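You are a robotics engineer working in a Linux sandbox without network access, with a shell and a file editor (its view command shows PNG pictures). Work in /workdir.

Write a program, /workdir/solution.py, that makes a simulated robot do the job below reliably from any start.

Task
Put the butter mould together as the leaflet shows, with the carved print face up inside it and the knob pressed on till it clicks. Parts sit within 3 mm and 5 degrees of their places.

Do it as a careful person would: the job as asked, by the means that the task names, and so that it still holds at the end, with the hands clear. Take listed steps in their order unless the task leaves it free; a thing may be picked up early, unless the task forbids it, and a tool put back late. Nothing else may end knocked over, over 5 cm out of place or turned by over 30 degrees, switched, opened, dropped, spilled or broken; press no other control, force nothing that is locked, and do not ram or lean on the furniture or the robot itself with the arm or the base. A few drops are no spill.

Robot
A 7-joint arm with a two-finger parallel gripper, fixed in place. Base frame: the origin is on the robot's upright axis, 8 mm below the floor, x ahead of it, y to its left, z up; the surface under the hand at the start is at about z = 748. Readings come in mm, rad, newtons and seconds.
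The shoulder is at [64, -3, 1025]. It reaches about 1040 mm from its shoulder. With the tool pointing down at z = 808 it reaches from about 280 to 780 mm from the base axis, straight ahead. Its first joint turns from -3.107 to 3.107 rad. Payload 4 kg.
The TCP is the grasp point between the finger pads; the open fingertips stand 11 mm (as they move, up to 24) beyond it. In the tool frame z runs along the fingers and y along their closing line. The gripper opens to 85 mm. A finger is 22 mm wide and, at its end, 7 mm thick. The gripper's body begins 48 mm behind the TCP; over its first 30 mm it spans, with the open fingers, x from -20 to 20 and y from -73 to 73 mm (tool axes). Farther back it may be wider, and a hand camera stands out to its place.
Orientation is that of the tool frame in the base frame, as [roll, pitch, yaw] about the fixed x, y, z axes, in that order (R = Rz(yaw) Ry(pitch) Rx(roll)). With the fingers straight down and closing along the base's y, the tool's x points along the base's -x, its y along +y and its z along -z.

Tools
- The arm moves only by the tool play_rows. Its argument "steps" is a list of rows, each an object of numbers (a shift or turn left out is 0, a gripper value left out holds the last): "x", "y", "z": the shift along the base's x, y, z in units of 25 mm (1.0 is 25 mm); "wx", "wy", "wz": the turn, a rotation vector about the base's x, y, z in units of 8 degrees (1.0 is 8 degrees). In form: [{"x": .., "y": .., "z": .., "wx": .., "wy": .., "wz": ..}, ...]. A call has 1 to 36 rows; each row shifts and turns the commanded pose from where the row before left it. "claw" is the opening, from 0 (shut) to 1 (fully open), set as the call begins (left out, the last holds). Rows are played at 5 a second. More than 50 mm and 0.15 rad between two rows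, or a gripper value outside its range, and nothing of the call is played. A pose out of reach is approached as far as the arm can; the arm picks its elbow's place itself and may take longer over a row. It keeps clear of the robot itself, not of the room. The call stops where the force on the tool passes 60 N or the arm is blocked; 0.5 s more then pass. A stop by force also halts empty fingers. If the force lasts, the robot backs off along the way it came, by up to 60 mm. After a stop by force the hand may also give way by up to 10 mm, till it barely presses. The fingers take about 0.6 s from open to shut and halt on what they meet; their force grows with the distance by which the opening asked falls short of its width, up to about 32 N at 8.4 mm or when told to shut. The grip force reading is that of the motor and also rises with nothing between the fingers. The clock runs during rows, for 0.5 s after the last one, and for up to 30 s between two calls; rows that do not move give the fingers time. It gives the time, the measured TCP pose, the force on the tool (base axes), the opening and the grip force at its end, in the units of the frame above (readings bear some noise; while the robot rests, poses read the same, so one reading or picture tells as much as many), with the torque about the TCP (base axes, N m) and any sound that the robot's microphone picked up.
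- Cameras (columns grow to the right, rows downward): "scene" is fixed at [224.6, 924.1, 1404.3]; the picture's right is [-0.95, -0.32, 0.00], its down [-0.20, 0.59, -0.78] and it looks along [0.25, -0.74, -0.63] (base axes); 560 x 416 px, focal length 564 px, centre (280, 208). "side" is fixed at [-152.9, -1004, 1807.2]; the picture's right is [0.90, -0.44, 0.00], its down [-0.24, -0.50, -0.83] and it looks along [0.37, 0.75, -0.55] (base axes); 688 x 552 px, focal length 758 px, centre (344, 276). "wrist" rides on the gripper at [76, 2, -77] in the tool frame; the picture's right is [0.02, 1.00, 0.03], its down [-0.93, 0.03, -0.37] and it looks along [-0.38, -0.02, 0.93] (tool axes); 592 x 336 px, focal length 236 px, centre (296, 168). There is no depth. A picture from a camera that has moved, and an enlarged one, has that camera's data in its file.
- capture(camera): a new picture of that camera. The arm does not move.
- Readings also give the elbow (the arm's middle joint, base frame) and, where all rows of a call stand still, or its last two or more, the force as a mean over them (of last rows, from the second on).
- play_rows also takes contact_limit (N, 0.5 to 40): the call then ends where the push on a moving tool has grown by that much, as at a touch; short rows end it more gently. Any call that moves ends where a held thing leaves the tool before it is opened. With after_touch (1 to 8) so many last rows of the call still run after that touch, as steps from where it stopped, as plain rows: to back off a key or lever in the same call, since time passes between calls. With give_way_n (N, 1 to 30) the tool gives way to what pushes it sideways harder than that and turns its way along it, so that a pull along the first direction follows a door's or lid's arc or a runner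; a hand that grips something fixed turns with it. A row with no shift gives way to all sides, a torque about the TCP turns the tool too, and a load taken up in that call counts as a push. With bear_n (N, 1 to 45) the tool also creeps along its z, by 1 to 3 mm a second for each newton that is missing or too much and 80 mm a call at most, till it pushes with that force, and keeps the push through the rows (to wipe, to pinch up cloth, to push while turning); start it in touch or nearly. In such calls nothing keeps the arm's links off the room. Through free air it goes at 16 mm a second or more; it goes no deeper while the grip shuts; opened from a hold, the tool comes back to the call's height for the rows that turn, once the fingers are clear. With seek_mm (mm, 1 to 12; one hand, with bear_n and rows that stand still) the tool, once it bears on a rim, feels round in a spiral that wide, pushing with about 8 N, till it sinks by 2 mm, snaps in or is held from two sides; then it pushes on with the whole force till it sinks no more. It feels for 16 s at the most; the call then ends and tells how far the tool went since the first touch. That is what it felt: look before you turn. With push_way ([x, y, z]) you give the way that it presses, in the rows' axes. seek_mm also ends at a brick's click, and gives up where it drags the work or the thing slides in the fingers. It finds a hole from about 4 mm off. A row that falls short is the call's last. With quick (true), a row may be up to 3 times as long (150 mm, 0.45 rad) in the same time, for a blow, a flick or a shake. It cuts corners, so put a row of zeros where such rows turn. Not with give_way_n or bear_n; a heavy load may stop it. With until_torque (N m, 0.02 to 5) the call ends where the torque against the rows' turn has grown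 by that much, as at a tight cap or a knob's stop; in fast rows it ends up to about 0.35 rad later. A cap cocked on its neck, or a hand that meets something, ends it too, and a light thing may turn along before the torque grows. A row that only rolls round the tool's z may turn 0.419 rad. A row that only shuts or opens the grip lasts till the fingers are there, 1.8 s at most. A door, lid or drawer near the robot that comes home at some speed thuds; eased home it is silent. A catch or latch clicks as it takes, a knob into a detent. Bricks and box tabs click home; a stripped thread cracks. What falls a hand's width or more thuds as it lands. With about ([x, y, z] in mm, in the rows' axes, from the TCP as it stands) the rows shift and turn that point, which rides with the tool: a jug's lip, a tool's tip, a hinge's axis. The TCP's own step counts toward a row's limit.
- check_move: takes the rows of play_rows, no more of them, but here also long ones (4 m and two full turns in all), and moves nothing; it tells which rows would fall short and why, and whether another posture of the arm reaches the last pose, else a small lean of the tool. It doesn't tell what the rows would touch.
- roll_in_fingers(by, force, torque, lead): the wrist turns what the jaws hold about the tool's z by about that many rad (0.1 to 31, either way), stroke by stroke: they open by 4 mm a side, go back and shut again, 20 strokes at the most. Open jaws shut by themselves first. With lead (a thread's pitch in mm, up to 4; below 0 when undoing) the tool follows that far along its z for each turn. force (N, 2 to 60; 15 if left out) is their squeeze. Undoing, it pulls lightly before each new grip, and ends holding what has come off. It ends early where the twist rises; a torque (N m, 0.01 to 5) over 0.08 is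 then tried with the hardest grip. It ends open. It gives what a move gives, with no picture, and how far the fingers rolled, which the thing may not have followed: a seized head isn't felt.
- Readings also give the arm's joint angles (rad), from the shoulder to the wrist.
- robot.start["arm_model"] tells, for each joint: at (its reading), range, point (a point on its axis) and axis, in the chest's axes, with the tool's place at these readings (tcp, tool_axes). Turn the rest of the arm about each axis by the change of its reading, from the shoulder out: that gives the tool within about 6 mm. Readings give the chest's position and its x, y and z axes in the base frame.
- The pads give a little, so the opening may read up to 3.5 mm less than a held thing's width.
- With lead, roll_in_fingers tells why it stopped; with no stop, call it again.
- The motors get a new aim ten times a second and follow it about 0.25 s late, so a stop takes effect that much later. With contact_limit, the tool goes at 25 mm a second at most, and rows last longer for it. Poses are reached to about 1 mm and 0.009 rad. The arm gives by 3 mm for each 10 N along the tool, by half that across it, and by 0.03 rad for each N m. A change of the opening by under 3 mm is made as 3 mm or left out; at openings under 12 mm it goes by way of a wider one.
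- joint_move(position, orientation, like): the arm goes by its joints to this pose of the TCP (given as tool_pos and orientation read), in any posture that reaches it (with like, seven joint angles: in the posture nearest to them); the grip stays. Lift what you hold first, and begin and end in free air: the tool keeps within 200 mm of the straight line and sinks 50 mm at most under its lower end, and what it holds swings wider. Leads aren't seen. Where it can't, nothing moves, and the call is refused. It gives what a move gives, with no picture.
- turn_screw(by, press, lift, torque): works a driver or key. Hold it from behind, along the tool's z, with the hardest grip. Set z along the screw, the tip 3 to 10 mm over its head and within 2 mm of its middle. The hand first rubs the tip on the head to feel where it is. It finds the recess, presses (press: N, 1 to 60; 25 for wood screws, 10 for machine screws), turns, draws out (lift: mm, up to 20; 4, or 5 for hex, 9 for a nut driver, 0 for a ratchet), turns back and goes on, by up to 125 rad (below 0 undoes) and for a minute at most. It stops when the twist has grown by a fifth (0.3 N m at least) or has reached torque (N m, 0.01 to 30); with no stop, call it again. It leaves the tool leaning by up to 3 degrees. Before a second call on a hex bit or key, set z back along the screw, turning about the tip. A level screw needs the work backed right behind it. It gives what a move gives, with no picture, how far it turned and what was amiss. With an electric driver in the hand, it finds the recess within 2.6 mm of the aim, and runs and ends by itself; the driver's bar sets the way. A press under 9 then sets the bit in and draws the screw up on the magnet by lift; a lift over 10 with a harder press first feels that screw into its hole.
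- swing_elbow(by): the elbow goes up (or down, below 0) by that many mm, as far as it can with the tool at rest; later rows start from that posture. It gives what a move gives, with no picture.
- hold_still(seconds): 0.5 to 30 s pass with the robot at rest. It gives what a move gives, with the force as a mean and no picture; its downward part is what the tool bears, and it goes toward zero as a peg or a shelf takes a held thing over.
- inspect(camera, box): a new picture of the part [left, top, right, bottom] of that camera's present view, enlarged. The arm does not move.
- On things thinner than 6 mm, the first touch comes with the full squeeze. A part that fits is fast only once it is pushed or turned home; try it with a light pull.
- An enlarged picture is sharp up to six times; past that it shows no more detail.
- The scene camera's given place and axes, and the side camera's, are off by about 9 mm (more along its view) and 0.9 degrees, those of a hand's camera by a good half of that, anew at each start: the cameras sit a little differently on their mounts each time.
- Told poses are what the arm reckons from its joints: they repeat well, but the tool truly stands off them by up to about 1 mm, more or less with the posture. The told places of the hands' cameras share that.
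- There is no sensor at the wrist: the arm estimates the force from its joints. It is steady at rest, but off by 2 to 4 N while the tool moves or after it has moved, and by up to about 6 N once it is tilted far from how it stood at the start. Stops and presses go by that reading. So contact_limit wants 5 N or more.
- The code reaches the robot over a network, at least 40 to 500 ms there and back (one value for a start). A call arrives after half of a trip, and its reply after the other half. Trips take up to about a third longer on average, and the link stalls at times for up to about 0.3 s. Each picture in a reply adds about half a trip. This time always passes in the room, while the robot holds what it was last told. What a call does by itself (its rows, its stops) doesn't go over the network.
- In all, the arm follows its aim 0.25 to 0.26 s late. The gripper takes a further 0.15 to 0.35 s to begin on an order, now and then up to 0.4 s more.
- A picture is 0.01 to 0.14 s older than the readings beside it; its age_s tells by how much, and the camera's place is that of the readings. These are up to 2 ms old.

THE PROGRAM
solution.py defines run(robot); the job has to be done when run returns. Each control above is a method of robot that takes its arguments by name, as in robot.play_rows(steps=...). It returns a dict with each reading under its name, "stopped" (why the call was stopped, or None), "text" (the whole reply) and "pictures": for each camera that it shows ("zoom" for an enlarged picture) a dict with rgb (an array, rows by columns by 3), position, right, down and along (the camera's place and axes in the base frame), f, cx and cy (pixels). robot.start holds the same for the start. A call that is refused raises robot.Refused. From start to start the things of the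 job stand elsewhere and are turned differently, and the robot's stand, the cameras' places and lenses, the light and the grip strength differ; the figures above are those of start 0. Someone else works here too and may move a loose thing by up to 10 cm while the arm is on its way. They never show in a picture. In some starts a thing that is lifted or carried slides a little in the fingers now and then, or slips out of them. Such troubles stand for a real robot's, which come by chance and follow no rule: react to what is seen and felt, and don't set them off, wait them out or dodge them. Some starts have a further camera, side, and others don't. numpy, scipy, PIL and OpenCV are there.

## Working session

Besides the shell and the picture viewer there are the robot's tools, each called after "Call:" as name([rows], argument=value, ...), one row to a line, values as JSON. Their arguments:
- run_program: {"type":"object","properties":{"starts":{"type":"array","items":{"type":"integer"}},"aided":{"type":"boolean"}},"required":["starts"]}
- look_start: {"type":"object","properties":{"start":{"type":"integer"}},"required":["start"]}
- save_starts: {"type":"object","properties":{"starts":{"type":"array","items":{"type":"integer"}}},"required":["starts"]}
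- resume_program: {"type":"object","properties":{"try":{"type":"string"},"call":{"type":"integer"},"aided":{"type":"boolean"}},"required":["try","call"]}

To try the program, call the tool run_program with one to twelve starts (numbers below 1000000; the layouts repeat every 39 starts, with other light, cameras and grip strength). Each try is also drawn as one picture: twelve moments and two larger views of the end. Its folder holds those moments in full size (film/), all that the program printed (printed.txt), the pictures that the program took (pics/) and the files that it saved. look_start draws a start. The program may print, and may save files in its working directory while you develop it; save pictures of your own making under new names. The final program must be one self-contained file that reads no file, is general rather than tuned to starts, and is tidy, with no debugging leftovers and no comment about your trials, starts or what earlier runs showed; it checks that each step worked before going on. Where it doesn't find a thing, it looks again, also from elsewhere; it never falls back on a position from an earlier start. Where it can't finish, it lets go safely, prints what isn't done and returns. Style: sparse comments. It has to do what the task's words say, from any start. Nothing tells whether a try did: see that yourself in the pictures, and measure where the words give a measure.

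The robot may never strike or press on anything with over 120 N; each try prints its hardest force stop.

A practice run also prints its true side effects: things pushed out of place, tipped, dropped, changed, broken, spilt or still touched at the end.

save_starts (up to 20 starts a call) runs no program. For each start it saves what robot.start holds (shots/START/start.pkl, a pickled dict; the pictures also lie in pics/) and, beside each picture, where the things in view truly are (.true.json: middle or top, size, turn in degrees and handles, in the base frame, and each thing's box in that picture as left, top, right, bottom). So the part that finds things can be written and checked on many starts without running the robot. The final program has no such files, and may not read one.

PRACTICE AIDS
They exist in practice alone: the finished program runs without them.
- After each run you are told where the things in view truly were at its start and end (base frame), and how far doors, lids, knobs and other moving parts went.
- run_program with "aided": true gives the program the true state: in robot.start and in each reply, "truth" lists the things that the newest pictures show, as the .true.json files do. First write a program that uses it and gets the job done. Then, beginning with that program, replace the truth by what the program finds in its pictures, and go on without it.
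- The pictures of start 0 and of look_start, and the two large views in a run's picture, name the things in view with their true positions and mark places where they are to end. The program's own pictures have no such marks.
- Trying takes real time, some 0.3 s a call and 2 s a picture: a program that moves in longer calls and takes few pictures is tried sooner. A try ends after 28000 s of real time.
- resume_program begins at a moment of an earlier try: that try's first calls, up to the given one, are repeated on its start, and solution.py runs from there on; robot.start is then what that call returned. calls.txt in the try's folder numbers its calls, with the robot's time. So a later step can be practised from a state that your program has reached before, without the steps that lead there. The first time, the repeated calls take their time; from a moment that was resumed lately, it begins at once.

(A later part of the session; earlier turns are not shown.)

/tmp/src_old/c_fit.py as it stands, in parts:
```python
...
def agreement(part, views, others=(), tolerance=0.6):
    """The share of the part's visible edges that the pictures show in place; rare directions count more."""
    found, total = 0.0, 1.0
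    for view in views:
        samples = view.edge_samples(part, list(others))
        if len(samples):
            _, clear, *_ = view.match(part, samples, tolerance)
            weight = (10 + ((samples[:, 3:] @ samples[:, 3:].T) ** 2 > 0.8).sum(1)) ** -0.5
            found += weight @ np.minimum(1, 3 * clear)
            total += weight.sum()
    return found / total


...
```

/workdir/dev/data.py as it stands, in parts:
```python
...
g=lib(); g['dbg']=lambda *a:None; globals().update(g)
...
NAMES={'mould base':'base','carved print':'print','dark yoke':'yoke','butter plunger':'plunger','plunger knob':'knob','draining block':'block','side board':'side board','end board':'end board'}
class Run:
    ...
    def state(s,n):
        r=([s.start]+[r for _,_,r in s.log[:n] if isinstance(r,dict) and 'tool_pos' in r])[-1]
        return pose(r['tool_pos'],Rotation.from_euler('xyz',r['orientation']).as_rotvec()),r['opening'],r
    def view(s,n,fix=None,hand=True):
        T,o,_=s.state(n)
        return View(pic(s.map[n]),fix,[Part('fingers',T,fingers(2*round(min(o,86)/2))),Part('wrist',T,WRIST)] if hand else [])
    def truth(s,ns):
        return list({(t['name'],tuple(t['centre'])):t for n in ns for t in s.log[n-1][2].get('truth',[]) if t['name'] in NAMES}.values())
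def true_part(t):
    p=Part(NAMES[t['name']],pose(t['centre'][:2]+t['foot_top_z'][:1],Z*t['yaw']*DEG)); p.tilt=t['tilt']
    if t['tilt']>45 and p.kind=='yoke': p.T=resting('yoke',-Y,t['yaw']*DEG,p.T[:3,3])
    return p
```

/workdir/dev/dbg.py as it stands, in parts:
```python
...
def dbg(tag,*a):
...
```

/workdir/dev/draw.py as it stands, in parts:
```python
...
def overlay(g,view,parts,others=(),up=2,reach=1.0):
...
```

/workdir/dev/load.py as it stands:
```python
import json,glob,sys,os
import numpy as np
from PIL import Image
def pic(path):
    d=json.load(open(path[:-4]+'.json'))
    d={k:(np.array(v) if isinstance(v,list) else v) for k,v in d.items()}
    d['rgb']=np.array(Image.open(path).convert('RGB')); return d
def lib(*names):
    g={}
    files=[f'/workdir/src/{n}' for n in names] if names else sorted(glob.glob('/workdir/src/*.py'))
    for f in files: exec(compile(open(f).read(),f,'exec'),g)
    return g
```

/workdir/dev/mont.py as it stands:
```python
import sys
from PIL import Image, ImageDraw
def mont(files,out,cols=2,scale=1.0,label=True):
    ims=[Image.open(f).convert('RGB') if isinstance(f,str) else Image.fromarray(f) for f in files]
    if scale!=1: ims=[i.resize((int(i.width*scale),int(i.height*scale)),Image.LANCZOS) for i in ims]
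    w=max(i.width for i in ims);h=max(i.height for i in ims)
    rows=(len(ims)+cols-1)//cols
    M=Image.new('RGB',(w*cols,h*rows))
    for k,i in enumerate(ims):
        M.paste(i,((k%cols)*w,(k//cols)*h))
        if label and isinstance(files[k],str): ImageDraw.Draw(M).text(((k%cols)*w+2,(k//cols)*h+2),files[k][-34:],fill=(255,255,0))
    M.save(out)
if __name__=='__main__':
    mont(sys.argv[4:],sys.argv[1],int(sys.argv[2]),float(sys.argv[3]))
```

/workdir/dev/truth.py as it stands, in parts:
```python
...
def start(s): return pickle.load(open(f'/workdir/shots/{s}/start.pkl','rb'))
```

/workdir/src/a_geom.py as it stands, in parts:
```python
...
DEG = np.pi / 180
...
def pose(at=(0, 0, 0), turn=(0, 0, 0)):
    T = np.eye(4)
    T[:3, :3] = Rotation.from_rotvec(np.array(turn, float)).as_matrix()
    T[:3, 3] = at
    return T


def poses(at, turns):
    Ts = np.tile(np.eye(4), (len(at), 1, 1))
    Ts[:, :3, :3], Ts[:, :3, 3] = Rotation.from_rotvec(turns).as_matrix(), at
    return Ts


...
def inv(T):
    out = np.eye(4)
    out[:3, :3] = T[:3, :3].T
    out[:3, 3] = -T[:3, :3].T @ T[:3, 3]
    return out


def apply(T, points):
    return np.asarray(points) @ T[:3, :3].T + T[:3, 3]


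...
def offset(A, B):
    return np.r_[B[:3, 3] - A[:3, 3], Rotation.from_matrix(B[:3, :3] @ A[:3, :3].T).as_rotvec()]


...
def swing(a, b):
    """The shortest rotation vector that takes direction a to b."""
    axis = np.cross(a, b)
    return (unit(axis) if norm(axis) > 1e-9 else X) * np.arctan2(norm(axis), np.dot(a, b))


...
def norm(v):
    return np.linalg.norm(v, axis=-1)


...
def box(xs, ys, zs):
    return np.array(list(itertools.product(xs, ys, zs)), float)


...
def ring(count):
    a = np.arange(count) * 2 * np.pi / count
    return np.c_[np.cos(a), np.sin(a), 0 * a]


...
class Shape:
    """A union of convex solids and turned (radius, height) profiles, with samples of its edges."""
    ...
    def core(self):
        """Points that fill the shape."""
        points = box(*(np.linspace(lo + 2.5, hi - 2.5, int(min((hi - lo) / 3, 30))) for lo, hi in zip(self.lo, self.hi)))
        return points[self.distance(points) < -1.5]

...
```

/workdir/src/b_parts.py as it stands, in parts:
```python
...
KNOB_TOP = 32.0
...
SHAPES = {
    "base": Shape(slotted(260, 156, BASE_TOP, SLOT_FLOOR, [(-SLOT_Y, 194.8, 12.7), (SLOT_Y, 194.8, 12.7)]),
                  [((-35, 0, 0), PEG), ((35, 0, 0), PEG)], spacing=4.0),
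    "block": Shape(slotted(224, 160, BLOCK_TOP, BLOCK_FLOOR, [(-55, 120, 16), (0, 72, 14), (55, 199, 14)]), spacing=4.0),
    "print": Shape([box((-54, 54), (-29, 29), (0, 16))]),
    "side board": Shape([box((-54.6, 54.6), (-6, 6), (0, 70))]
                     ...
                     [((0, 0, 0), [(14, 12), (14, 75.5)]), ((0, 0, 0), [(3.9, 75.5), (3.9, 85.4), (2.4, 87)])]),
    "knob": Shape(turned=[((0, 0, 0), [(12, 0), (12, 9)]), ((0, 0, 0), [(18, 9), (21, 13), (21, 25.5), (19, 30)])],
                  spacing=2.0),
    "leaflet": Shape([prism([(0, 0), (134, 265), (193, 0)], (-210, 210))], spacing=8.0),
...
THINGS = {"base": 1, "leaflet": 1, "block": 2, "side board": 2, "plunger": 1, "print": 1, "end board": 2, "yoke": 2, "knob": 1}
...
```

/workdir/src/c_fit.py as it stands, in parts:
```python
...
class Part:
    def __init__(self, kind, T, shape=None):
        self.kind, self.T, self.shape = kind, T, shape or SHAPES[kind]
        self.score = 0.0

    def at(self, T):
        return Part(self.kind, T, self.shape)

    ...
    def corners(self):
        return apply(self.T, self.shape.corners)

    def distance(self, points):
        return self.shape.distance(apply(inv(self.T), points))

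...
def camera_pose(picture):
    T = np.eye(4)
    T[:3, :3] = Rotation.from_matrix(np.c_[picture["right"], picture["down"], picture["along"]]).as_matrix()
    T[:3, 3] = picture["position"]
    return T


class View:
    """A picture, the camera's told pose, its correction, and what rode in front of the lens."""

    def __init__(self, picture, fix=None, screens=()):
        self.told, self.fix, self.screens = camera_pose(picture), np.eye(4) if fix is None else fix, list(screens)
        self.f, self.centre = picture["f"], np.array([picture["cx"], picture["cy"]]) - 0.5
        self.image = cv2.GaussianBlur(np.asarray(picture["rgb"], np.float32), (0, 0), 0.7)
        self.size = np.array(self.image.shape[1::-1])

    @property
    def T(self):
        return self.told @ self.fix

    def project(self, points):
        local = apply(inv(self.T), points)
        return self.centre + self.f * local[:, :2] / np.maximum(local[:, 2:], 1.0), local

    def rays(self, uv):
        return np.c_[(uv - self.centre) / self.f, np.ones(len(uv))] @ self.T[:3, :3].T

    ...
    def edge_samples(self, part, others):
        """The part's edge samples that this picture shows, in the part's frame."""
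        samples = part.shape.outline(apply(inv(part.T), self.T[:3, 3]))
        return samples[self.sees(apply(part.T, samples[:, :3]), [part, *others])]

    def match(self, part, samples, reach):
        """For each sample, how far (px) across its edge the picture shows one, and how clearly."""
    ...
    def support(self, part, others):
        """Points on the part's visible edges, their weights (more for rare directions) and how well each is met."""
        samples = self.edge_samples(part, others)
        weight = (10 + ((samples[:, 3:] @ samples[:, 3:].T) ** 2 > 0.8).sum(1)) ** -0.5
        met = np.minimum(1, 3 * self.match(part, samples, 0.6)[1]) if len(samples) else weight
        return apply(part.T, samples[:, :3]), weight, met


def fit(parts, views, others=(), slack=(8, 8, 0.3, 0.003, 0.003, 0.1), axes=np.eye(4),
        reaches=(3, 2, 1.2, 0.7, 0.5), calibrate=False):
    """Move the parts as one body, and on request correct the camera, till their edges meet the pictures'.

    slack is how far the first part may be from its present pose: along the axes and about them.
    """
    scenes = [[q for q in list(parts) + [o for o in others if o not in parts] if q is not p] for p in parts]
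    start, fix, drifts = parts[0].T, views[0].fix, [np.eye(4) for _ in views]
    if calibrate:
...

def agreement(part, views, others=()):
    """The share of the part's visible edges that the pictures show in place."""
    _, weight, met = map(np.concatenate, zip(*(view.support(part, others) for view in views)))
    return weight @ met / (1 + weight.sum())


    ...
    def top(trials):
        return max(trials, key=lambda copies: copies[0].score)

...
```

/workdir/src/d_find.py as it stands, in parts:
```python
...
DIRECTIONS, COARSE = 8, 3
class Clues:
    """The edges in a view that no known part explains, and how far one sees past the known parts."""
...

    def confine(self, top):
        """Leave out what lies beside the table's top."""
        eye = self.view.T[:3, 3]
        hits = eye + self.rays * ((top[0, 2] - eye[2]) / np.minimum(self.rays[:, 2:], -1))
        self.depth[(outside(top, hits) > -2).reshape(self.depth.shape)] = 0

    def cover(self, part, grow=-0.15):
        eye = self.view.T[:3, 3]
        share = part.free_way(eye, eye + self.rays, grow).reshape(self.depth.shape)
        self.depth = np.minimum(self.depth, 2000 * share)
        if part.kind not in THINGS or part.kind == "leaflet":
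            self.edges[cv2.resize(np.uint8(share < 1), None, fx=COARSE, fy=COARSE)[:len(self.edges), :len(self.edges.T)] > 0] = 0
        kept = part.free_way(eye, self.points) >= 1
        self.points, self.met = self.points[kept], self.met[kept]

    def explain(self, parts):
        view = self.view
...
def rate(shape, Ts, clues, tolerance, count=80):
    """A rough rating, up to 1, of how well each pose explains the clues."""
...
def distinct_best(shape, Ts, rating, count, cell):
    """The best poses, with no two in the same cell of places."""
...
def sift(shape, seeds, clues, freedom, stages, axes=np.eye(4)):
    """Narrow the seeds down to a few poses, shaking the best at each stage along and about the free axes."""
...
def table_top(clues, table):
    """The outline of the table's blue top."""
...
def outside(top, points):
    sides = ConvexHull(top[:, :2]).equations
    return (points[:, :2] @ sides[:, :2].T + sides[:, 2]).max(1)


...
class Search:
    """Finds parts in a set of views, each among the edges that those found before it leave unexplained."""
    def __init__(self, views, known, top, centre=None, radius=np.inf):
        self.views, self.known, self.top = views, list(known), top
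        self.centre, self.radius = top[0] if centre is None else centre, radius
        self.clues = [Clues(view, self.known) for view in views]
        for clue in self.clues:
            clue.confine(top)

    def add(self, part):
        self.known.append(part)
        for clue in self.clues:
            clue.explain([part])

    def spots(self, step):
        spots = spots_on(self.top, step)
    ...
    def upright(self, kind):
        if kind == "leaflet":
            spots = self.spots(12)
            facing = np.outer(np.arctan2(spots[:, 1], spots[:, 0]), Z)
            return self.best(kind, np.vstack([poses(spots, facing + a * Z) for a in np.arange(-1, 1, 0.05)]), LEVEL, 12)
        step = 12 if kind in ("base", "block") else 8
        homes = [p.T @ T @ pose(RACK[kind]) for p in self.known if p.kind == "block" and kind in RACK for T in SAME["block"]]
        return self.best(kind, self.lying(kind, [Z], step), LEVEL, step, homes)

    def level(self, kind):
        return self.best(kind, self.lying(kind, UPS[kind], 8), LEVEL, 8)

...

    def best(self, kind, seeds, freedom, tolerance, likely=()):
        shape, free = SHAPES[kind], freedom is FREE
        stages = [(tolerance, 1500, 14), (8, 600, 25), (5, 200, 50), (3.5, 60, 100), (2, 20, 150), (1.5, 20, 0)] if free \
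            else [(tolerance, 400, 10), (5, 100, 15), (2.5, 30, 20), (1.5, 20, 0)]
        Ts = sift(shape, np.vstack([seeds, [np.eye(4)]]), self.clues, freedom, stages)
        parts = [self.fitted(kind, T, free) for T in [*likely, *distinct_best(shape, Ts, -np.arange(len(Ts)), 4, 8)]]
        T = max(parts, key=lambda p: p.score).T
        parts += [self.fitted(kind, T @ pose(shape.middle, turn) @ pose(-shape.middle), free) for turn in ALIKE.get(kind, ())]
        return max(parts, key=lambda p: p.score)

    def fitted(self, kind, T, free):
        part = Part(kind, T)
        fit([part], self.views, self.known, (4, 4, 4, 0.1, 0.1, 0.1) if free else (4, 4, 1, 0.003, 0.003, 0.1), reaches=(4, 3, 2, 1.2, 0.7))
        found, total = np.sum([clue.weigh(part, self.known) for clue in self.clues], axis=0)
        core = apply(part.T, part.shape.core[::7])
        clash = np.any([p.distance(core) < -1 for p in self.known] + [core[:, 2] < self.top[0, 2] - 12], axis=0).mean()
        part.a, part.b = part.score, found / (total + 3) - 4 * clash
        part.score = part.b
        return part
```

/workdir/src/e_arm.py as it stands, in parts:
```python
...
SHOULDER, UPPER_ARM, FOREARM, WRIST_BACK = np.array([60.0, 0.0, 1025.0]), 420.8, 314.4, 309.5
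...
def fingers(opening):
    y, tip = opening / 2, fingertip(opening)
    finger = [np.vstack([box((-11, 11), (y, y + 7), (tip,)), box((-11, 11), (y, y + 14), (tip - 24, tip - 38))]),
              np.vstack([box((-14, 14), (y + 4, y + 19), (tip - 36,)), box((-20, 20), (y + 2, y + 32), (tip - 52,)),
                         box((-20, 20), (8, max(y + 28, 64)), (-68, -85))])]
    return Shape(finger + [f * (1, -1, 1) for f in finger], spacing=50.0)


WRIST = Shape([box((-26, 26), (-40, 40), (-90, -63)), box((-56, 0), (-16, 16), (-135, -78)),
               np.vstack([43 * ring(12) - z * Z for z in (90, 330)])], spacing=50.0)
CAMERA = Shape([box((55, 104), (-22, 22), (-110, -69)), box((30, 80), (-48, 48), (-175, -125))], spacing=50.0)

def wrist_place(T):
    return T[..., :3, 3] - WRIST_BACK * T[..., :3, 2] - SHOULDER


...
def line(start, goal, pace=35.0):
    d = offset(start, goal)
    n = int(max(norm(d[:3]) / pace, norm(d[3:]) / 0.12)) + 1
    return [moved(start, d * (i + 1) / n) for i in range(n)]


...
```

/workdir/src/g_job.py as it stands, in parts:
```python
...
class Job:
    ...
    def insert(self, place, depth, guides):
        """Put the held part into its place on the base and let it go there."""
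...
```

View /tmp/m.png

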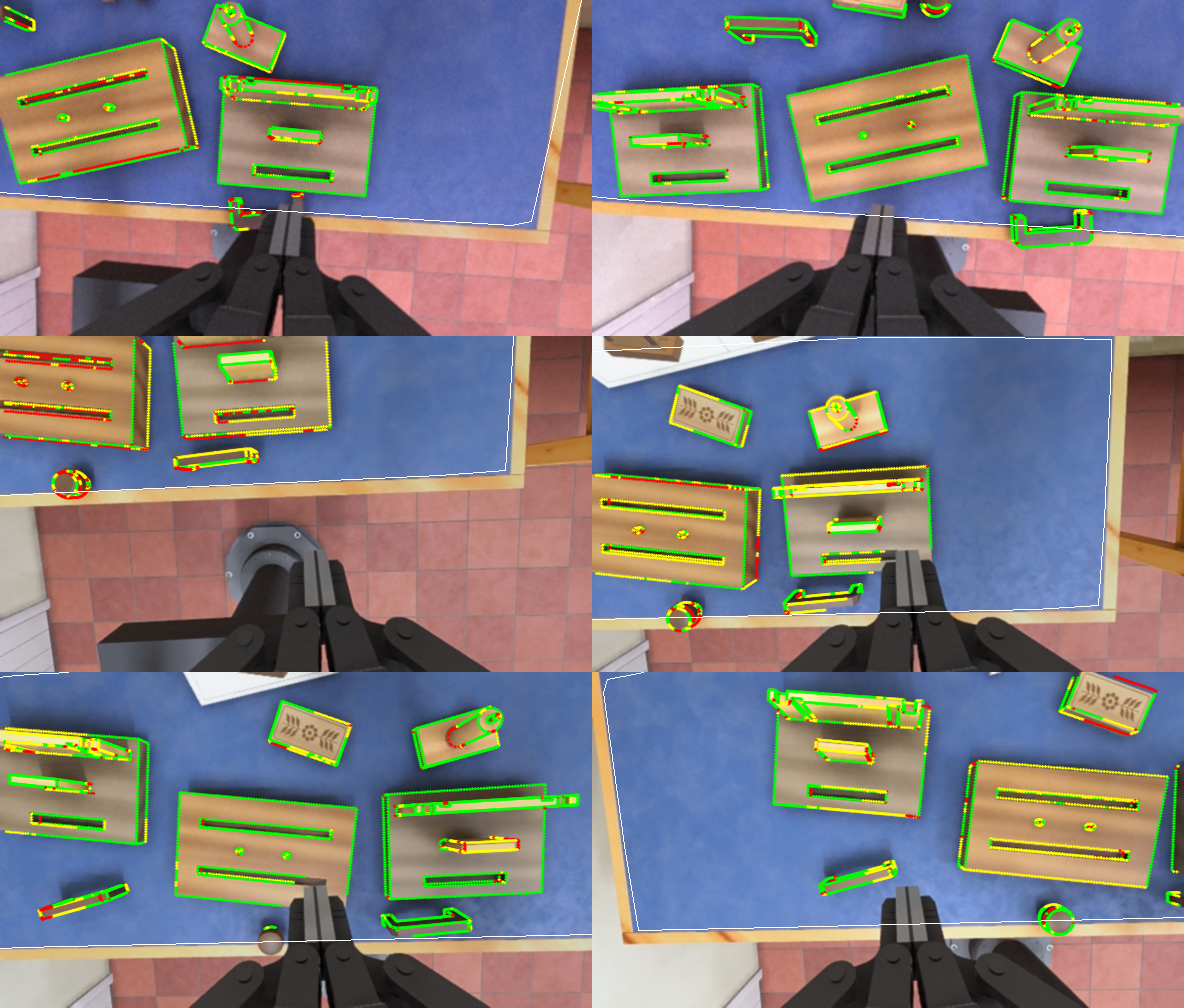

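```bash
cd /workdir && python3 - <<'E'
p='/workdir/src/c_fit.py'; s=open(p).read()
s=s.replace('''def agreement(''','''def align(view, parts, slack=(0.6, 0.003), reaches=(3, 2)):
    """Correct the view's camera, within a slack in mm and rad, till the parts meet the picture; how well they do."""
    lens = Part("lens", view.T, Shape([box((-1, 1), (-1, 1), (-9, -7))]))
    copies = [p.at(p.T) for p in parts]
    fit([lens] + copies, [view], slack=np.repeat(slack, 3), reaches=reaches)
    view.fix = view.fix @ inv(lens.T) @ view.T
    return np.mean([p.score for p in copies])


def agreement(''')
open(p,'w').write(s)
p='/workdir/src/d_find.py'; s=open(p).read()
old=s[s.index("    def confine("):s.index("    def cover(")]
s=s.replace(old,'''    def confine(self, top):
        """Leave out the table's rim and what lies beside it."""
        eye = self.view.T[:3, 3]
        height = eye[2] - top[0, 2]
        beyond = outside(top, eye + self.rays * height / np.maximum(-self.rays[:, 2:], 1)).reshape(self.depth.shape)
        self.depth[beyond > 35] = 0
        rim = cv2.HoughLinesP(cv2.dilate(self.edges * self.enlarged(beyond > -15), np.ones((2, 2))), 1, 0.25 * DEG, 60,
                              minLineLength=140 * self.view.f / height, maxLineGap=3)
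        if rim is not None:
            cv2.polylines(self.taken, rim.reshape(-1, 2, 2), False, 1, 2)
        self.edges[self.taken > 0] = 0

    def enlarged(self, mask):
        return mask.repeat(COARSE, 0).repeat(COARSE, 1)[:self.view.size[1], :self.view.size[0]]

''')
s=s.replace("self.edges[cv2.resize(np.uint8(share < 1), None, fx=COARSE, fy=COARSE)[:len(self.edges), :len(self.edges.T)] > 0] = 0","self.edges[self.enlarged(share < 1)] = 0")
s=s.replace('''        self.clues = [Clues(view, self.known) for view in views]
''','''        for view in views:
            align(view, self.known)
        self.clues = [Clues(view, self.known) for view in views]
''')
s=s.replace('''        self.known.append(part)
        for clue in self.clues:
''','''        self.known.append(part)
        for clue in self.clues:
            if part.shape.radius > 120:
                align(clue.view, self.known)
''')
open(p,'w').write(s)
E
(python3 /tmp/t3.py 39 42 45 49 > /tmp/o1 2>&1 &  python3 /tmp/t3.py 51 56 60 75 >/tmp/o2 2>&1; wait); sed -E 's/([ ,])0\./\1./g; s/ \.[0-9]+,/ /g' /tmp/o1 /tmp/o2
```

```text
39 22s leaf .90 [877. 177. 881.] -4 | bloc .72 0/0 | bloc .72 1/0 | side .81 1/0 | side .81 1/0 | plun .80 1/0 | prin .93 1/0 | end  .83 1/0 | end  .81 1/1 | yoke .82 2/1 | yoke .79 2/0 | knob .91 1/11
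   false: prin .25 | side .29 | end  .32 | yoke .43 | knob .31 | plun .55 36s
42 21s leaf .90 [862. 141. 871.] 1 | bloc .72 1/0 | bloc .71 2/1 | side .77 1/0 | side .73 1/0 | plun .83 1/0 | prin .88 1/0 | end  .83 1/0 | end  .81 3/0 | yoke .71 1/0 | yoke .70 1/1 | knob .85 1/14
   false: prin .29 | side .22 | end  .49 | yoke -0.41 | knob .32 | plun .54 31s
45 21s leaf .90 [858. 123. 872.] 1 | bloc .79 1/0 | bloc .76 0/1 | side .79 1/1 | side .74 1/0 | plun .83 1/0 | prin .92 1/0 | end  .86 1/1 | end  .81 1/0 | yoke .87 1/1 | yoke .82 1/0 | knob .87 0/11
   false: prin .30 | side .28 | end  .31 | yoke .40 | knob .45 | plun .23 32s
49 19s leaf .87 [840. 363. 876.] 10 | bloc .78 2/0 | bloc .77 2/0 | side .79 2/0 | side .73 1/0 | plun .78 2/1 | prin .93 2/0 | end  .86 2/0 | end  .80 1/0 | yoke .87 1/0 | yoke .87 1/0 | knob .85 2/2
   false: prin .38 | side .42 | end  .42 | yoke .39 | knob .36 | plun .27 32s
51 18s leaf .88 [918. 211. 879.] -1 | bloc .80 2/0 | bloc .76 1/0 | side .85 1/0 | side .74 2/0 | plun .83 2/0 | prin .91 2/0 | end  .90 2/0 | end  .84 2/0 | yoke .87 2/0 | yoke .83 1/1 | knob .88 1/13
   false: prin .58 | side .55 | end  .45 | yoke .47 | knob .37 | plun .24 24s
56 28s leaf .88 [819. 250. 880.] 0 | bloc .74 0/0 | bloc .73 2/1 | side .81 1/1 | side .77 0/0 | plun .79 1/0 | prin .94 1/0 | end  .81 1/1 | end  .77 2/1 | yoke .77 1/0 | yoke .40 96/90 | knob .85 1/8 | L:yoke .71 2/0
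   false: prin .39 | side .39 | end  .45 | yoke .48 | knob .39 | plun .29 38s
60 18s leaf .80 [947.  82. 872.] 7 | bloc .82 2/0 | bloc .76 2/1 | side .76 2/0 | side .74 2/1 | plun .86 1/0 | prin .88 1/0 | end  .88 2/0 | end  .74 2/1 | yoke .80 2/0 | yoke .71 3/0 | knob .81 3/14
   false: prin .44 | side .34 | end  .49 | yoke .39 | knob .40 | plun .34 26s
75 24s leaf .89 [887.  71. 882.] -9 | bloc .80 2/0 | bloc .68 2/0 | side .83 2/0 | side .81 1/0 | plun .78 2/0 | prin .94 1/0 | end  .88 2/0 | end  .80 1/0 | yoke .86 1/0 | yoke .34 79/90 | knob .88 1/15 | L:yoke .85 2/0
   false: prin .43 | side .26 | end  .42 | yoke .56 | knob .43 | plun .26 27s
```

```bash
cd /workdir && cat > /tmp/t5.py <<'E'
import sys; sys.path.insert(0,'/workdir/dev')
from data import *
for s in map(int,sys.argv[1:]):
    r=Run('017_start%d'%s); k=[k for k in r.keep if k[1]=='survey'][0]
    views=[r.view(n,k[3]) for n in r.wrist[:6]]; top=table_top([Clues(v) for v in views],k[2][2,3])
    leaf=Search(views,[Part('base',k[2])],top).upright('leaflet'); fallen=[]; out=[]
    for e in r.keep:
        if e[1]!='drop': continue
        end,_,kind,at,n,scene,fix=e
        known=[Part(a,T) for a,T in scene if a!='junk']+[leaf]+fallen
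        ns=[m for m in r.wrist if n<m<=end]; tr=[t for t in r.truth(ns) if NAMES[t['name']]==kind and t['centre'][2]>700 and all(q.kind!=kind or norm(q.middle-t['centre'])>8 for q in known)]
        if not tr: continue
        views=[r.view(m,fix) for m in ns]; S=Search(views,known,top,at,170); line=[]; best=None
        for way in (S.upright,S.level,S.tilted):
            t=time.time(); p=way(kind); line.append('%.2f e%.0f t%.0f (%.0fs)'%(p.score,min(norm(p.middle-t['centre']) for t in tr),np.degrees(np.arccos(np.clip(p.T[2,2],-1,1))),time.time()-t))
            if best is None or p.score>best.score: best=p
        print(s,kind,'d%.0f'%norm((at-tr[0]['centre'])[:2]),'tilt',tr[0]['tilt'],' | '.join(line),flush=True)
        if best.score>.6: fallen.append(best)
        u,v=np.clip(views[1].project(np.array([tr[0]['centre']]))[0][0],(110,100),(482,236)).astype(int)
        out.append(overlay(g,views[1],[best],known,up=1)[v-100:v+100,u-110:u+110])
    pickle.dump(out,open('/tmp/d%d.pkl'%s,'wb'))
E
(python3 /tmp/t5.py 39 42 45 49 56 > /tmp/o1 2>&1 &  python3 /tmp/t5.py 51 60 75 >/tmp/o2 2>&1; wait); sed -E 's/([ ,])0\./\1./g' /tmp/o1 /tmp/o2; python3 -c "
import sys,pickle; sys.path.insert(0,'dev')
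from mont import mont
mont([i for s in (39,42,45,49,56,51,60,75) for i in pickle.load(open('/tmp/d%d.pkl'%s,'rb'))],'/tmp/m.png',6)"
```

```text
39 plunger d2 tilt 0 .81 e1 t0 (0s) | .81 e1 t0 (1s) | .81 e1 t0 (3s)
42 side board d7 tilt 8 .55 e14 t180 (2s) | .35 e4 t0 (3s) | .79 e1 t8 (8s)
45 plunger d2 tilt 0 .08 e1 t0 (1s) | .06 e1 t0 (1s) | .75 e0 t0 (3s)
45 knob d98 tilt 180 .84 e7 t0 (0s) | .82 e6 t0 (1s) | .84 e8 t5 (1s)
49 print d11 tilt 16 .66 e8 t0 (1s) | .67 e9 t180 (1s) | .74 e1 t163 (3s)
49 side board d78 tilt 90 .23 e146 t0 (2s) | .91 e1 t90 (3s) | .29 e173 t132 (8s)
49 side board d100 tilt 90 .32 e78 t180 (2s) | .87 e1 t90 (2s) | .87 e1 t89 (8s)
49 end board d350 tilt 90 .37 e390 t0 (1s) | .55 e394 t90 (1s) | -0.58 e397 t63 (3s)
49 end board d651 tilt 90 .26 e91 t0 (1s) | .91 e1 t90 (1s) | .90 e1 t90 (2s)
56 print d1 tilt 0 .85 e1 t0 (0s) | .85 e1 t180 (1s) | .85 e1 t178 (2s)
56 side board d1 tilt 0 .80 e0 t0 (2s) | .80 e0 t0 (2s) | .80 e0 t0 (7s)
51 side board d6 tilt 0 .59 e1 t0 (2s) | .59 e1 t0 (2s) | .59 e1 t0 (6s)
51 yoke d5 tilt 103 .49 e288 t0 (1s) | .45 e83 t90 (1s) | .83 e1 t103 (4s)
51 yoke d59 tilt 90 .50 e179 t0 (1s) | .88 e1 t90 (1s) | .85 e0 t86 (3s)
60 side board d79 tilt 90 .23 e121 t180 (3s) | .92 e1 t90 (2s) | .92 e1 t91 (8s)
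60 side board d78 tilt 58 .23 e203 t0 (2s) | .24 e218 t90 (2s) | .87 e1 t57 (8s)
60 end board d15 tilt 95 .54 e168 t0 (1s) | .58 e7 t90 (1s) | .90 e1 t95 (3s)
60 end board d23 tilt 0 .83 e0 t0 (1s) | .83 e0 t180 (1s) | .83 e0 t1 (3s)
60 yoke d66 tilt 90 .37 e101 t180 (1s) | .86 e1 t90 (2s) | .87 e1 t89 (5s)
75 end board d125 tilt 2 .23 e257 t0 (1s) | .01 e49 t90 (1s) | .55 e4 t3 (2s)
75 yoke d12 tilt 87 .44 e140 t0 (1s) | .44 e141 t0 (1s) | .47 e82 t29 (4s)
75 yoke d43 tilt 87 .54 e138 t0 (1s) | .55 e139 t0 (1s) | .54 e120 t28 (3s)
75 plunger d6 tilt 30 -0.08 e33 t0 (1s) | .14 e177 t103 (1s) | .75 e1 t30 (3s)
```

View /tmp/m.png

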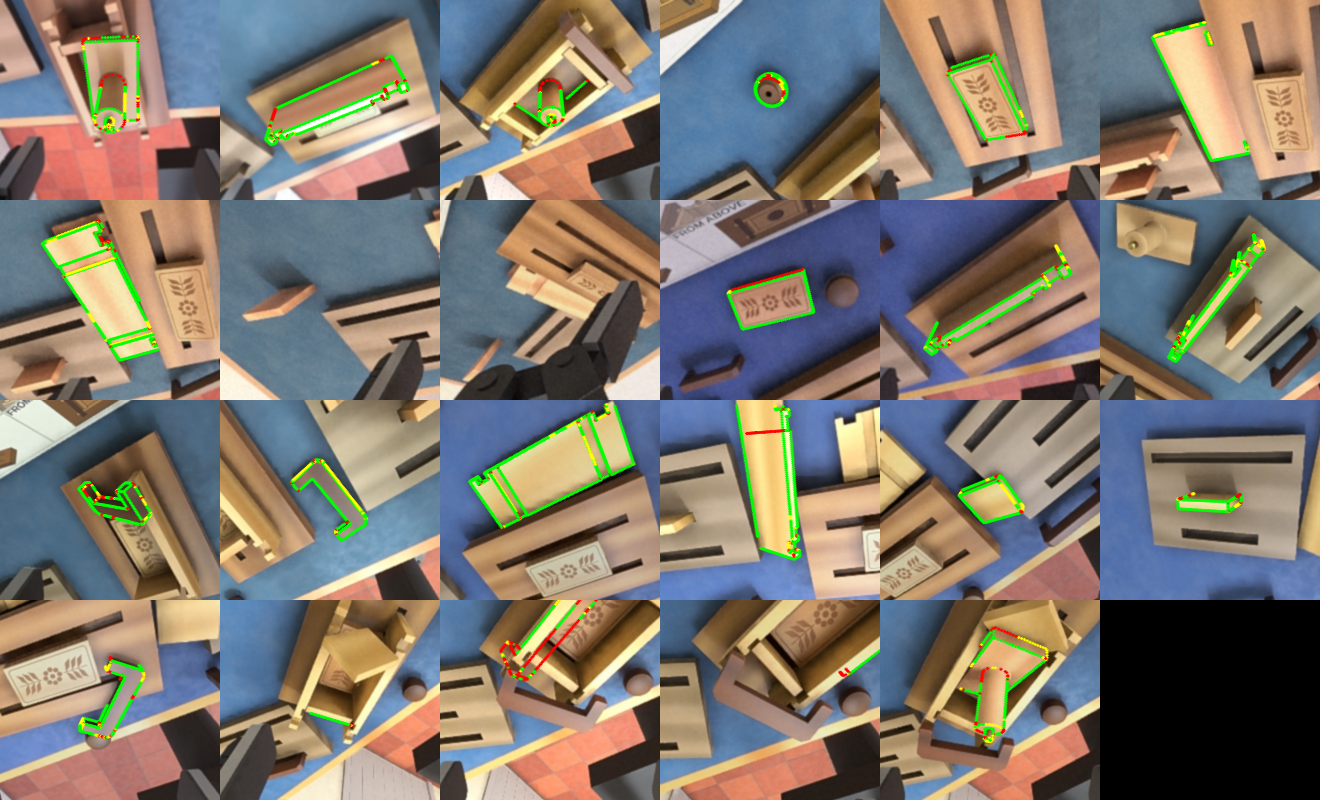

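```bash
cd /workdir && python3 - <<'E'
p='/workdir/src/d_find.py'; s=open(p).read()
s=s.replace('''        beyond = outside(top, eye + self.rays * height / np.maximum(-self.rays[:, 2:], 1)).reshape(self.depth.shape)
        self.depth[beyond > 35] = 0
''','''        beyond, above = (outside(top, eye + self.rays * h / np.maximum(-self.rays[:, 2:], 1)).reshape(self.depth.shape)
                         for h in (height, height - 110))
        self.depth[(beyond > 35) & (above > 0)] = 0
''')
s=s.replace('''        clash = np.any([p.distance(core) < -1 for p in self.known] + [core[:, 2] < self.top[0, 2] - 12], axis=0).mean()
        part.a, part.b = part.score, found / (total + 3) - 4 * clash
''','''        clash = sum((p.distance(core) < -1).mean() for p in self.known)
        sunk = max(0, self.top[0, 2] - part.corners[:, 2].min() - 3) if self.known else 0
        part.a, part.b = part.score, found / (total + 3) - 4 * clash - 0.04 * sunk
''')
open(p,'w').write(s)
p='/workdir/src/b_parts.py'; s=open(p).read()
s=s.replace('''    "knob": Shape(turned=[((0, 0, 0), [(12, 0), (12, 9)]), ((0, 0, 0), [(18, 9), (21, 13), (21, 25.5), (19, 30)])],
                  spacing=2.0),''','''    "knob": Shape(turned=[((0, 0, 0), [(12, 0), (12, 9)]),
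                          ((0, 0, 0), [(18, 9), (21, 13), (21, 25.5), (19, 30), (10, KNOB_TOP)])], spacing=2.0),''')
open(p,'w').write(s)
E
cat > /tmp/t6.py <<'E'
import sys; sys.path.insert(0,'/workdir/dev')
from data import *
for s in map(int,sys.argv[1:]):
    r=Run('017_start%d'%s); k=[k for k in r.keep if k[1]=='survey'][0]
    views=[r.view(n,k[3]) for n in r.wrist[:6]]; base=Part('base',k[2])
    top=table_top([Clues(v) for v in views],base.T[2,3]); S=Search(views,[base],top)
    for kind,n in THINGS.items():
        for _ in range(n-(kind=='base')):
            p=S.upright(kind)
            if p.score<.62: p=S.level(kind)
            S.add(p)
    pickle.dump(([(p.kind,p.T) for p in S.known],top,k[3]),open(r.dir+'/found.pkl','wb'))
E
(python3 /tmp/t6.py 39 42 45 49 &  python3 /tmp/t6.py 51 56 60 75; wait)
cat > /tmp/t7.py <<'E'
import sys; sys.path.insert(0,'/workdir/dev')
from data import *
out=[]
for s in (39,42,45,49,51,56,60,75):
    r=Run('017_start%d'%s); k=[k for k in r.keep if k[1]=='survey'][0]; found,top,fix=pickle.load(open(r.dir+'/found.pkl','rb')); parts=[Part(*f) for f in found]
    wide=View(r.start['pictures']['scene']); t=time.time()
    base=parts[0]; clue=Clues(wide)
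    d=box(np.arange(-60,61,4.),np.arange(-60,61,4.),(0,))@wide.T[:3,:3].T
    q=sum(rate(p.shape,poses(d,0*d)@p.T,[clue],4) for p in parts); shift=d[q.argmax()]
    wide.fix=pose(turn=swing(apply(inv(wide.T),base.middle+shift),apply(inv(wide.T),base.middle)))
    a=align(wide,parts,(15,.02),(8,6,4,3,2,1.2))
    zoom=r.view(k[0]-1,wide.fix); b=align(zoom,parts,(5,.005),(3,2,1.2,.7,.5))
    print(s,shift.round(),'%.2f %.2f'%(a,b),offset(np.eye(4),wide.fix),offset(wide.fix,zoom.fix),'%.1f'%(time.time()-t))
    pickle.dump(zoom.fix,open(r.dir+'/scenefix.pkl','wb'))
    out.append(overlay(g,zoom,parts,up=1))
mont(out,'/tmp/m.png',3,0.75)
E
python3 /tmp/t7.py
```

```text
39 [ 27. -17.   0.] 0.81 0.34 [-9.141 -7.955  1.982 -0.005 -0.017 -0.001] [-3.251 -0.948 -1.05  -0.001  0.002  0.001] 0.4
42 [ 5. -0.  3.] 0.82 0.65 [-0.587 -4.401  8.05  -0.007  0.003 -0.003] [ 1.05   0.211  0.971  0.    -0.001  0.002] 0.3
45 [-6. -6.  2.] 0.78 0.59 [-6.228  2.523  9.581  0.001 -0.006 -0.013] [ 2.587 -0.784  1.095 -0.001 -0.003  0.002] 0.4
49 [22. -1. 13.] 0.86 0.66 [-0.646 -3.859 -5.469 -0.02   0.021 -0.008] [ 0.769 -0.302  0.969 -0.001 -0.001  0.001] 0.4
51 [ 3. 25. 23.] 0.83 0.35 [ 8.233 -5.291 -5.384 -0.027  0.001 -0.004] [ 0.441  1.565  0.784  0.001 -0.     0.   ] 0.3
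56 [-10.  -9.   6.] 0.85 0.62 [ 4.381  1.814  0.112 -0.006 -0.017 -0.01 ] [ 2.105  0.585  0.591  0.    -0.002  0.002] 0.4
60 [-5. -2. -3.] 0.84 0.57 [  1.081   5.679 -10.911   0.01    0.001  -0.011] [ 0.705 -0.434  0.642 -0.    -0.001  0.   ] 0.3
75 [ 2.  7. -6.] 0.82 0.71 [ 0.319 -3.475 14.905  0.003  0.002 -0.004] [ 1.286 -1.725 -0.987 -0.002 -0.001  0.   ] 0.4
```

View /tmp/m.png

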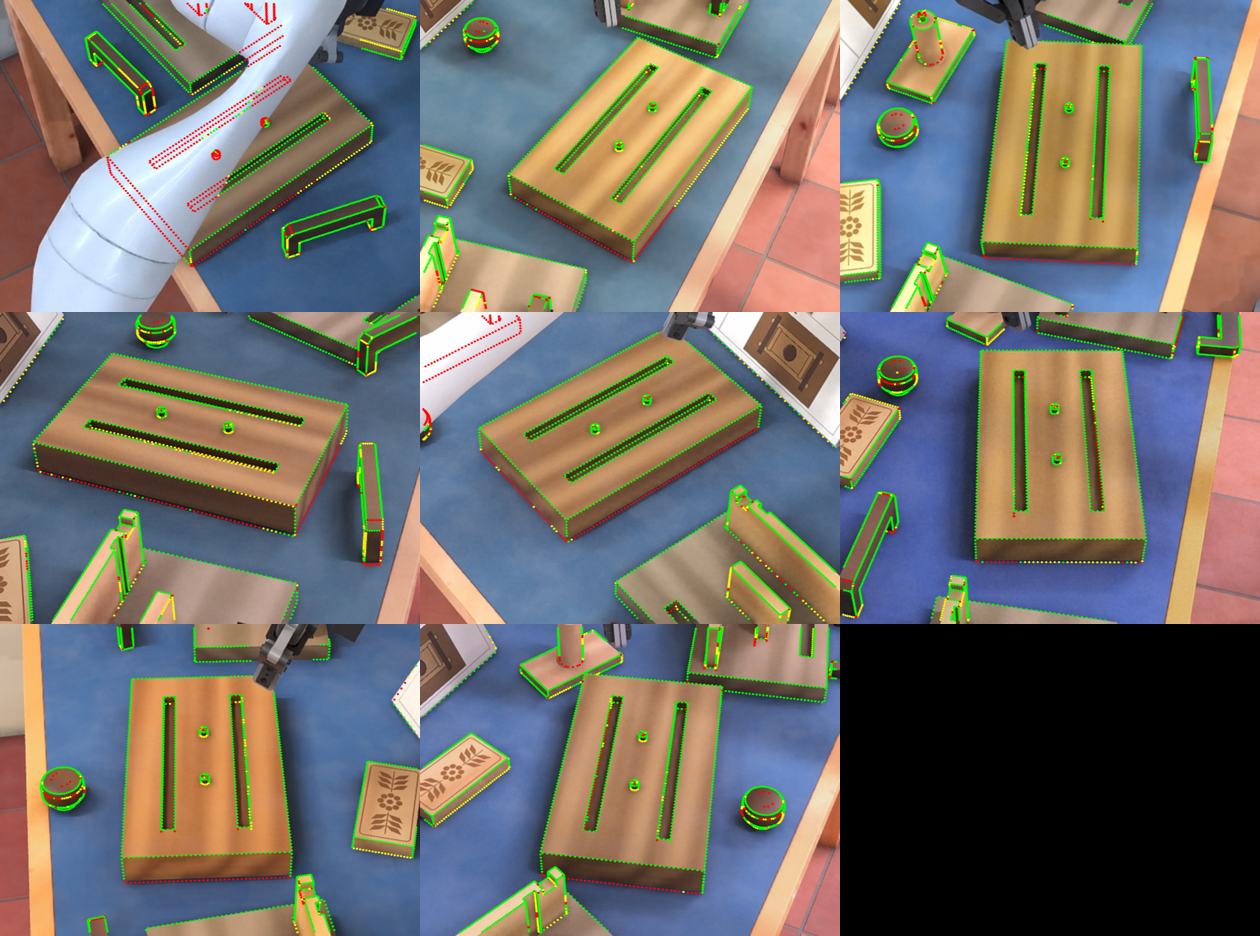

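```bash
cd /workdir && python3 - <<'E'
p='/workdir/src/c_fit.py'; s=open(p).read()
s=s.replace('''    """A picture, the camera's told pose, its correction, and what rode in front of the lens."""

    def __init__(self, picture, fix=None, screens=()):
        self.told, self.fix, self.screens = camera_pose(picture), np.eye(4) if fix is None else fix, list(screens)
''','''    """A picture, the camera's told pose, its correction, the play (mm) left in that, and the robot's parts in it."""

    def __init__(self, picture, fix, screens=(), play=0.25):
        self.told, self.fix, self.screens, self.play = camera_pose(picture), fix, list(screens), play
''')
s=s[:s.index("def fit(parts")]+'''def fit(parts, views, others=(), slack=(3, 3, 0.7, 0.002, 0.002, 0.03), axes=np.eye(4),
        reaches=(3, 2, 1.2, 0.7, 0.5), lens=None):
    """Move the parts as one body till their edges meet the pictures', and score them.

    slack is how far the first part may be from its present pose: along the axes and about them.
    With lens, the camera's slack in mm and rad, the views are corrected too, and their common correction is returned.
    """
    scenes = [[q for q in list(parts) + [o for o in others if o not in parts] if q is not p] for p in parts]
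    start, fixes, errors = parts[0].T, [view.fix for view in views], np.zeros((1 + len(views), 6))
    slack = np.r_[slack, np.repeat([lens or (1e-3, 1e-6)] + [(view.play, 0.0006) for view in views], 3)]
    frame = np.eye(len(slack))
    frame[:3, :3] = frame[3:6, 3:6] = axes[:3, :3]
    prior = frame @ np.diag(slack ** -2) @ frame.T
    for k, reach in enumerate(reaches):
        if k % 2 == 0:
            shown = [(i, v, p, v.edge_samples(p, scene)) for i, v in enumerate(views) for p, scene in zip(parts, scenes)]
        found = [np.zeros((0, 3 + len(slack)))]
        for i, view, part, samples in shown:
            if len(samples):
                miss, clear, scale, lever, points, local = view.match(part, samples, reach)
                J = np.zeros((len(miss), len(slack)))
                push = lever @ view.T[:3, :3].T
                J[:, :6] = np.c_[push, np.cross(points - parts[0].T[:3, 3], push)]
                J[:, 6:12] = J[:, 12 + 6 * i:18 + 6 * i] = -np.c_[lever, np.cross(local, lever)]
                found.append(np.c_[miss, clear / (0.8 ** 2 + (0.5 * scale) ** 2), np.maximum(1.2, reach * scale), J])
        found = np.vstack(found)
        miss, weight, width, J = found[:, 0], found[:, 1], found[:, 2], found[:, 3:]
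        now, step = np.r_[offset(start, parts[0].T), errors.ravel()], np.zeros(len(slack))
        for tight in (1.0, 0.6, 0.4, 0.4):
            w = weight / (1 + ((miss - J @ step) / (tight * width)) ** 2) ** 2
            step = np.linalg.solve(J.T @ (J * w[:, None]) + prior, J.T @ (w * miss) - prior @ now)
        change = pose(parts[0].T[:3, 3] + step[:3], step[3:6]) @ pose(-parts[0].T[:3, 3])
        errors += step[6:].reshape(-1, 6)
        for part in parts:
            part.T = change @ part.T
        for view, fix, error in zip(views, fixes, errors[0] + errors[1:]):
            view.fix = fix @ pose(error[:3], error[3:])
    for part, scene in zip(parts, scenes):
        _, weight, met = map(np.concatenate, zip(*(view.support(part, scene) for view in views)))
        part.score, part.shown = weight @ met / (1 + weight.sum()), weight.sum()
    if lens:
        return fixes[0] @ pose(errors[0, :3], errors[0, 3:])
    for view, fix in zip(views, fixes):
        view.fix = fix


def align(view, parts, lens=(0.5, 0.003), reaches=(3, 2), others=()):
    """Correct the view's camera till the parts meet the picture; how well they then do."""
    copies = [p.at(p.T) for p in parts]
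    fit(copies, [view], others, np.repeat((1e-3, 1e-6), 3), reaches=reaches, lens=lens)
    return joint_score(copies)


def joint_score(parts):
    return sum(p.score * (p.shown + 1) for p in parts) / (1 + sum(p.shown for p in parts))


def best(parts):
    return max(parts, key=lambda part: part.score)
'''
s=s.replace("        self.score = 0.0\n","        self.score = self.shown = 0.0\n")
open(p,'w').write(s)
p='/workdir/src/d_find.py'; s=open(p).read()
s=s.replace("max(parts, key=lambda p: p.score)","best(parts)").replace("self.best(","self.pursue(").replace("def best(self","def pursue(self")
s=s.replace('''        for view in views:
            align(view, self.known)
''','''        for view in views if known else ():
            align(view, self.known)
''')
s+='''

def find_in_hand(part, tool, views, scene, guesses):
    """The held part as the views show it. It may have slid along the pads, or turned about their closing line."""
    roll = 0.1 if part.kind in ("plunger", "knob") else 0.008

    def fitted(T):
        copy = part.at(T)
        fit([copy], views, scene, (2, 0.7, 2, 0.006, 0.03, roll), tool, (2, 1.5, 1, 0.7, 0.5, 0.4))
        return copy

    found = best(map(fitted, [part.T, *guesses]))
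    dbg("first", found.score)
    if found.score < 0.9:
        steps = box(np.arange(-21, 22, 3.0), (0,), np.arange(-12, 43, 3.0), (0,), np.arange(-0.9, 0.91, 0.06), (0,))
        seeds = tool @ poses(steps[:, :3], steps[:, 3:]) @ inv(tool) @ part.T
        Ts = sift(part.shape, seeds, [Clues(view, scene) for view in views], (1, 0.3, 1, 0, 1, 10 * roll),
                  [(3, 200, 10), (1.5, 60, 20), (0.8, 20, 0)], tool)
        rival = best(map(fitted, distinct_best(part.shape, Ts, -np.arange(len(Ts)), 5, 3)))
        found = rival if rival.score > found.score + 0.02 else found
    return found
'''
open(p,'w').write(s)
p='/workdir/src/e_arm.py'; s=open(p).read()
s=s.replace('''

def wrist_place(T):''','''LINK = Shape([np.vstack([56 * ring(12) + z * Z for z in (-50, 50 + FOREARM)])], spacing=50.0)


def robot_body(T, opening, elbow):
    """The hand and the arm's links as parts."""
    links = [(elbow, wrist_place(T) + SHOULDER), (elbow, SHOULDER), (SHOULDER, elbow)]
    return [Part("fingers", T, fingers(2 * round(min(opening, 86) / 2))), Part("wrist", T, WRIST), Part("camera", T, CAMERA)] \\
        + [Part("link", pose(a, swing(Z, b - a)), LINK) for a, b in links]


def wrist_place(T):''',1)
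open(p,'w').write(s)
p='/workdir/dev/data.py'; s=open(p).read()
old=s[s.index("    def view("):s.index("    def truth(")]
s=s.replace(old,'''    def view(s,n,fix=np.eye(4)):
        T,o,r=s.state(n); body=robot_body(T,o,np.array(r['elbow']))
        return View(pic(s.map[n]),fix,body[:2]) if n in s.wrist else View(pic(s.map[n]),fix,body,0.6)
''')
open(p,'w').write(s)
E
cat > /tmp/t8.py <<'E'
import sys; sys.path.insert(0,'/workdir/dev')
from data import *
F=[]; g['dbg']=lambda t,*a:F.append(a[0])
for s in map(int,sys.argv[1:]):
    r=Run('017_start%d'%s); sfix=pickle.load(open(r.dir+'/scenefix.pkl','rb')); found,top,fix=pickle.load(open(r.dir+'/found.pkl','rb')); line=[]; out=[]
    for e in r.keep:
        if e[1] not in SHAPES: continue
        n,kind,T,tool,op,fix=e
        tr=r.truth([n,n-1]); me=min((t for t in tr if NAMES[t['name']]==kind),key=lambda t:norm(t['centre']-tool[:3,3]))
        scene=[true_part(t) for t in tr if t is not me and t['tilt']<4]
        views=[r.view(n,fix),r.view(n-1,sfix)]
        for p in scene: fit([p],views,scene+[Part(kind,T)])
        t=time.time(); p=find_in_hand(Part(kind,T),tool,views,scene,[]); dt=time.time()-t
        sc=[]
        for v in views:
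            c=p.at(p.T); fit([c],[v],scene,np.repeat((.3,1e-4),3),reaches=(1,.5)); sc.append('%.2f/%d'%(c.score,c.shown))
        d=offset(inv(tool)@T,inv(tool)@p.T); err=p.middle-me['centre']; tilt=np.degrees(np.arccos(min(1,p.T[2,2])))
        bad=norm(err)>2.6 or abs(tilt-me['tilt'])>1.2
        print(s,n,kind[:4],'%.2f>%.2f'%(F[-1],p.score),*sc,'dx%.1f dz%.1f p%.3f'%(d[0],d[2],d[4]),'BAD %s %.1f %d'%(err.round(1),tilt,me['tilt']) if bad else '')
E
(python3 /tmp/t8.py 39 42 45 49 > /tmp/o1 2>&1 &  python3 /tmp/t8.py 51 56 60 75 >/tmp/o2 2>&1; wait); cat /tmp/o1 /tmp/o2 | sed -E 's/([ ,>a-z-])0\./\1./g' | paste - - 
```

```text
Traceback (most recent call last):	  File "/tmp/t8.py", line 13, in <module>
  File "/workdir/src/d_find.py", line 288, in find_in_hand	    steps = box(np.arange(-21, 22, 3.0), (0,), np.arange(-12, 43, 3.0), (0,), np.arange(-.9, .91, .06), (0,))
TypeError: box() takes 3 positional arguments but 6 were given	Traceback (most recent call last):
  File "/tmp/t8.py", line 13, in <module>	    t=time.time(); p=find_in_hand(Part(kind,T),tool,views,scene,[]); dt=time.time()-t
                     ~~~~~~~~~~~~^^^^^^^^^^^^^^^^^^^^^^^^^^^^^^^^^^	  File "/workdir/src/d_find.py", line 288, in find_in_hand
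    steps = box(np.arange(-21, 22, 3.0), (0,), np.arange(-12, 43, 3.0), (0,), np.arange(-.9, .91, .06), (0,))	TypeError: box() takes 3 positional arguments but 6 were given
```

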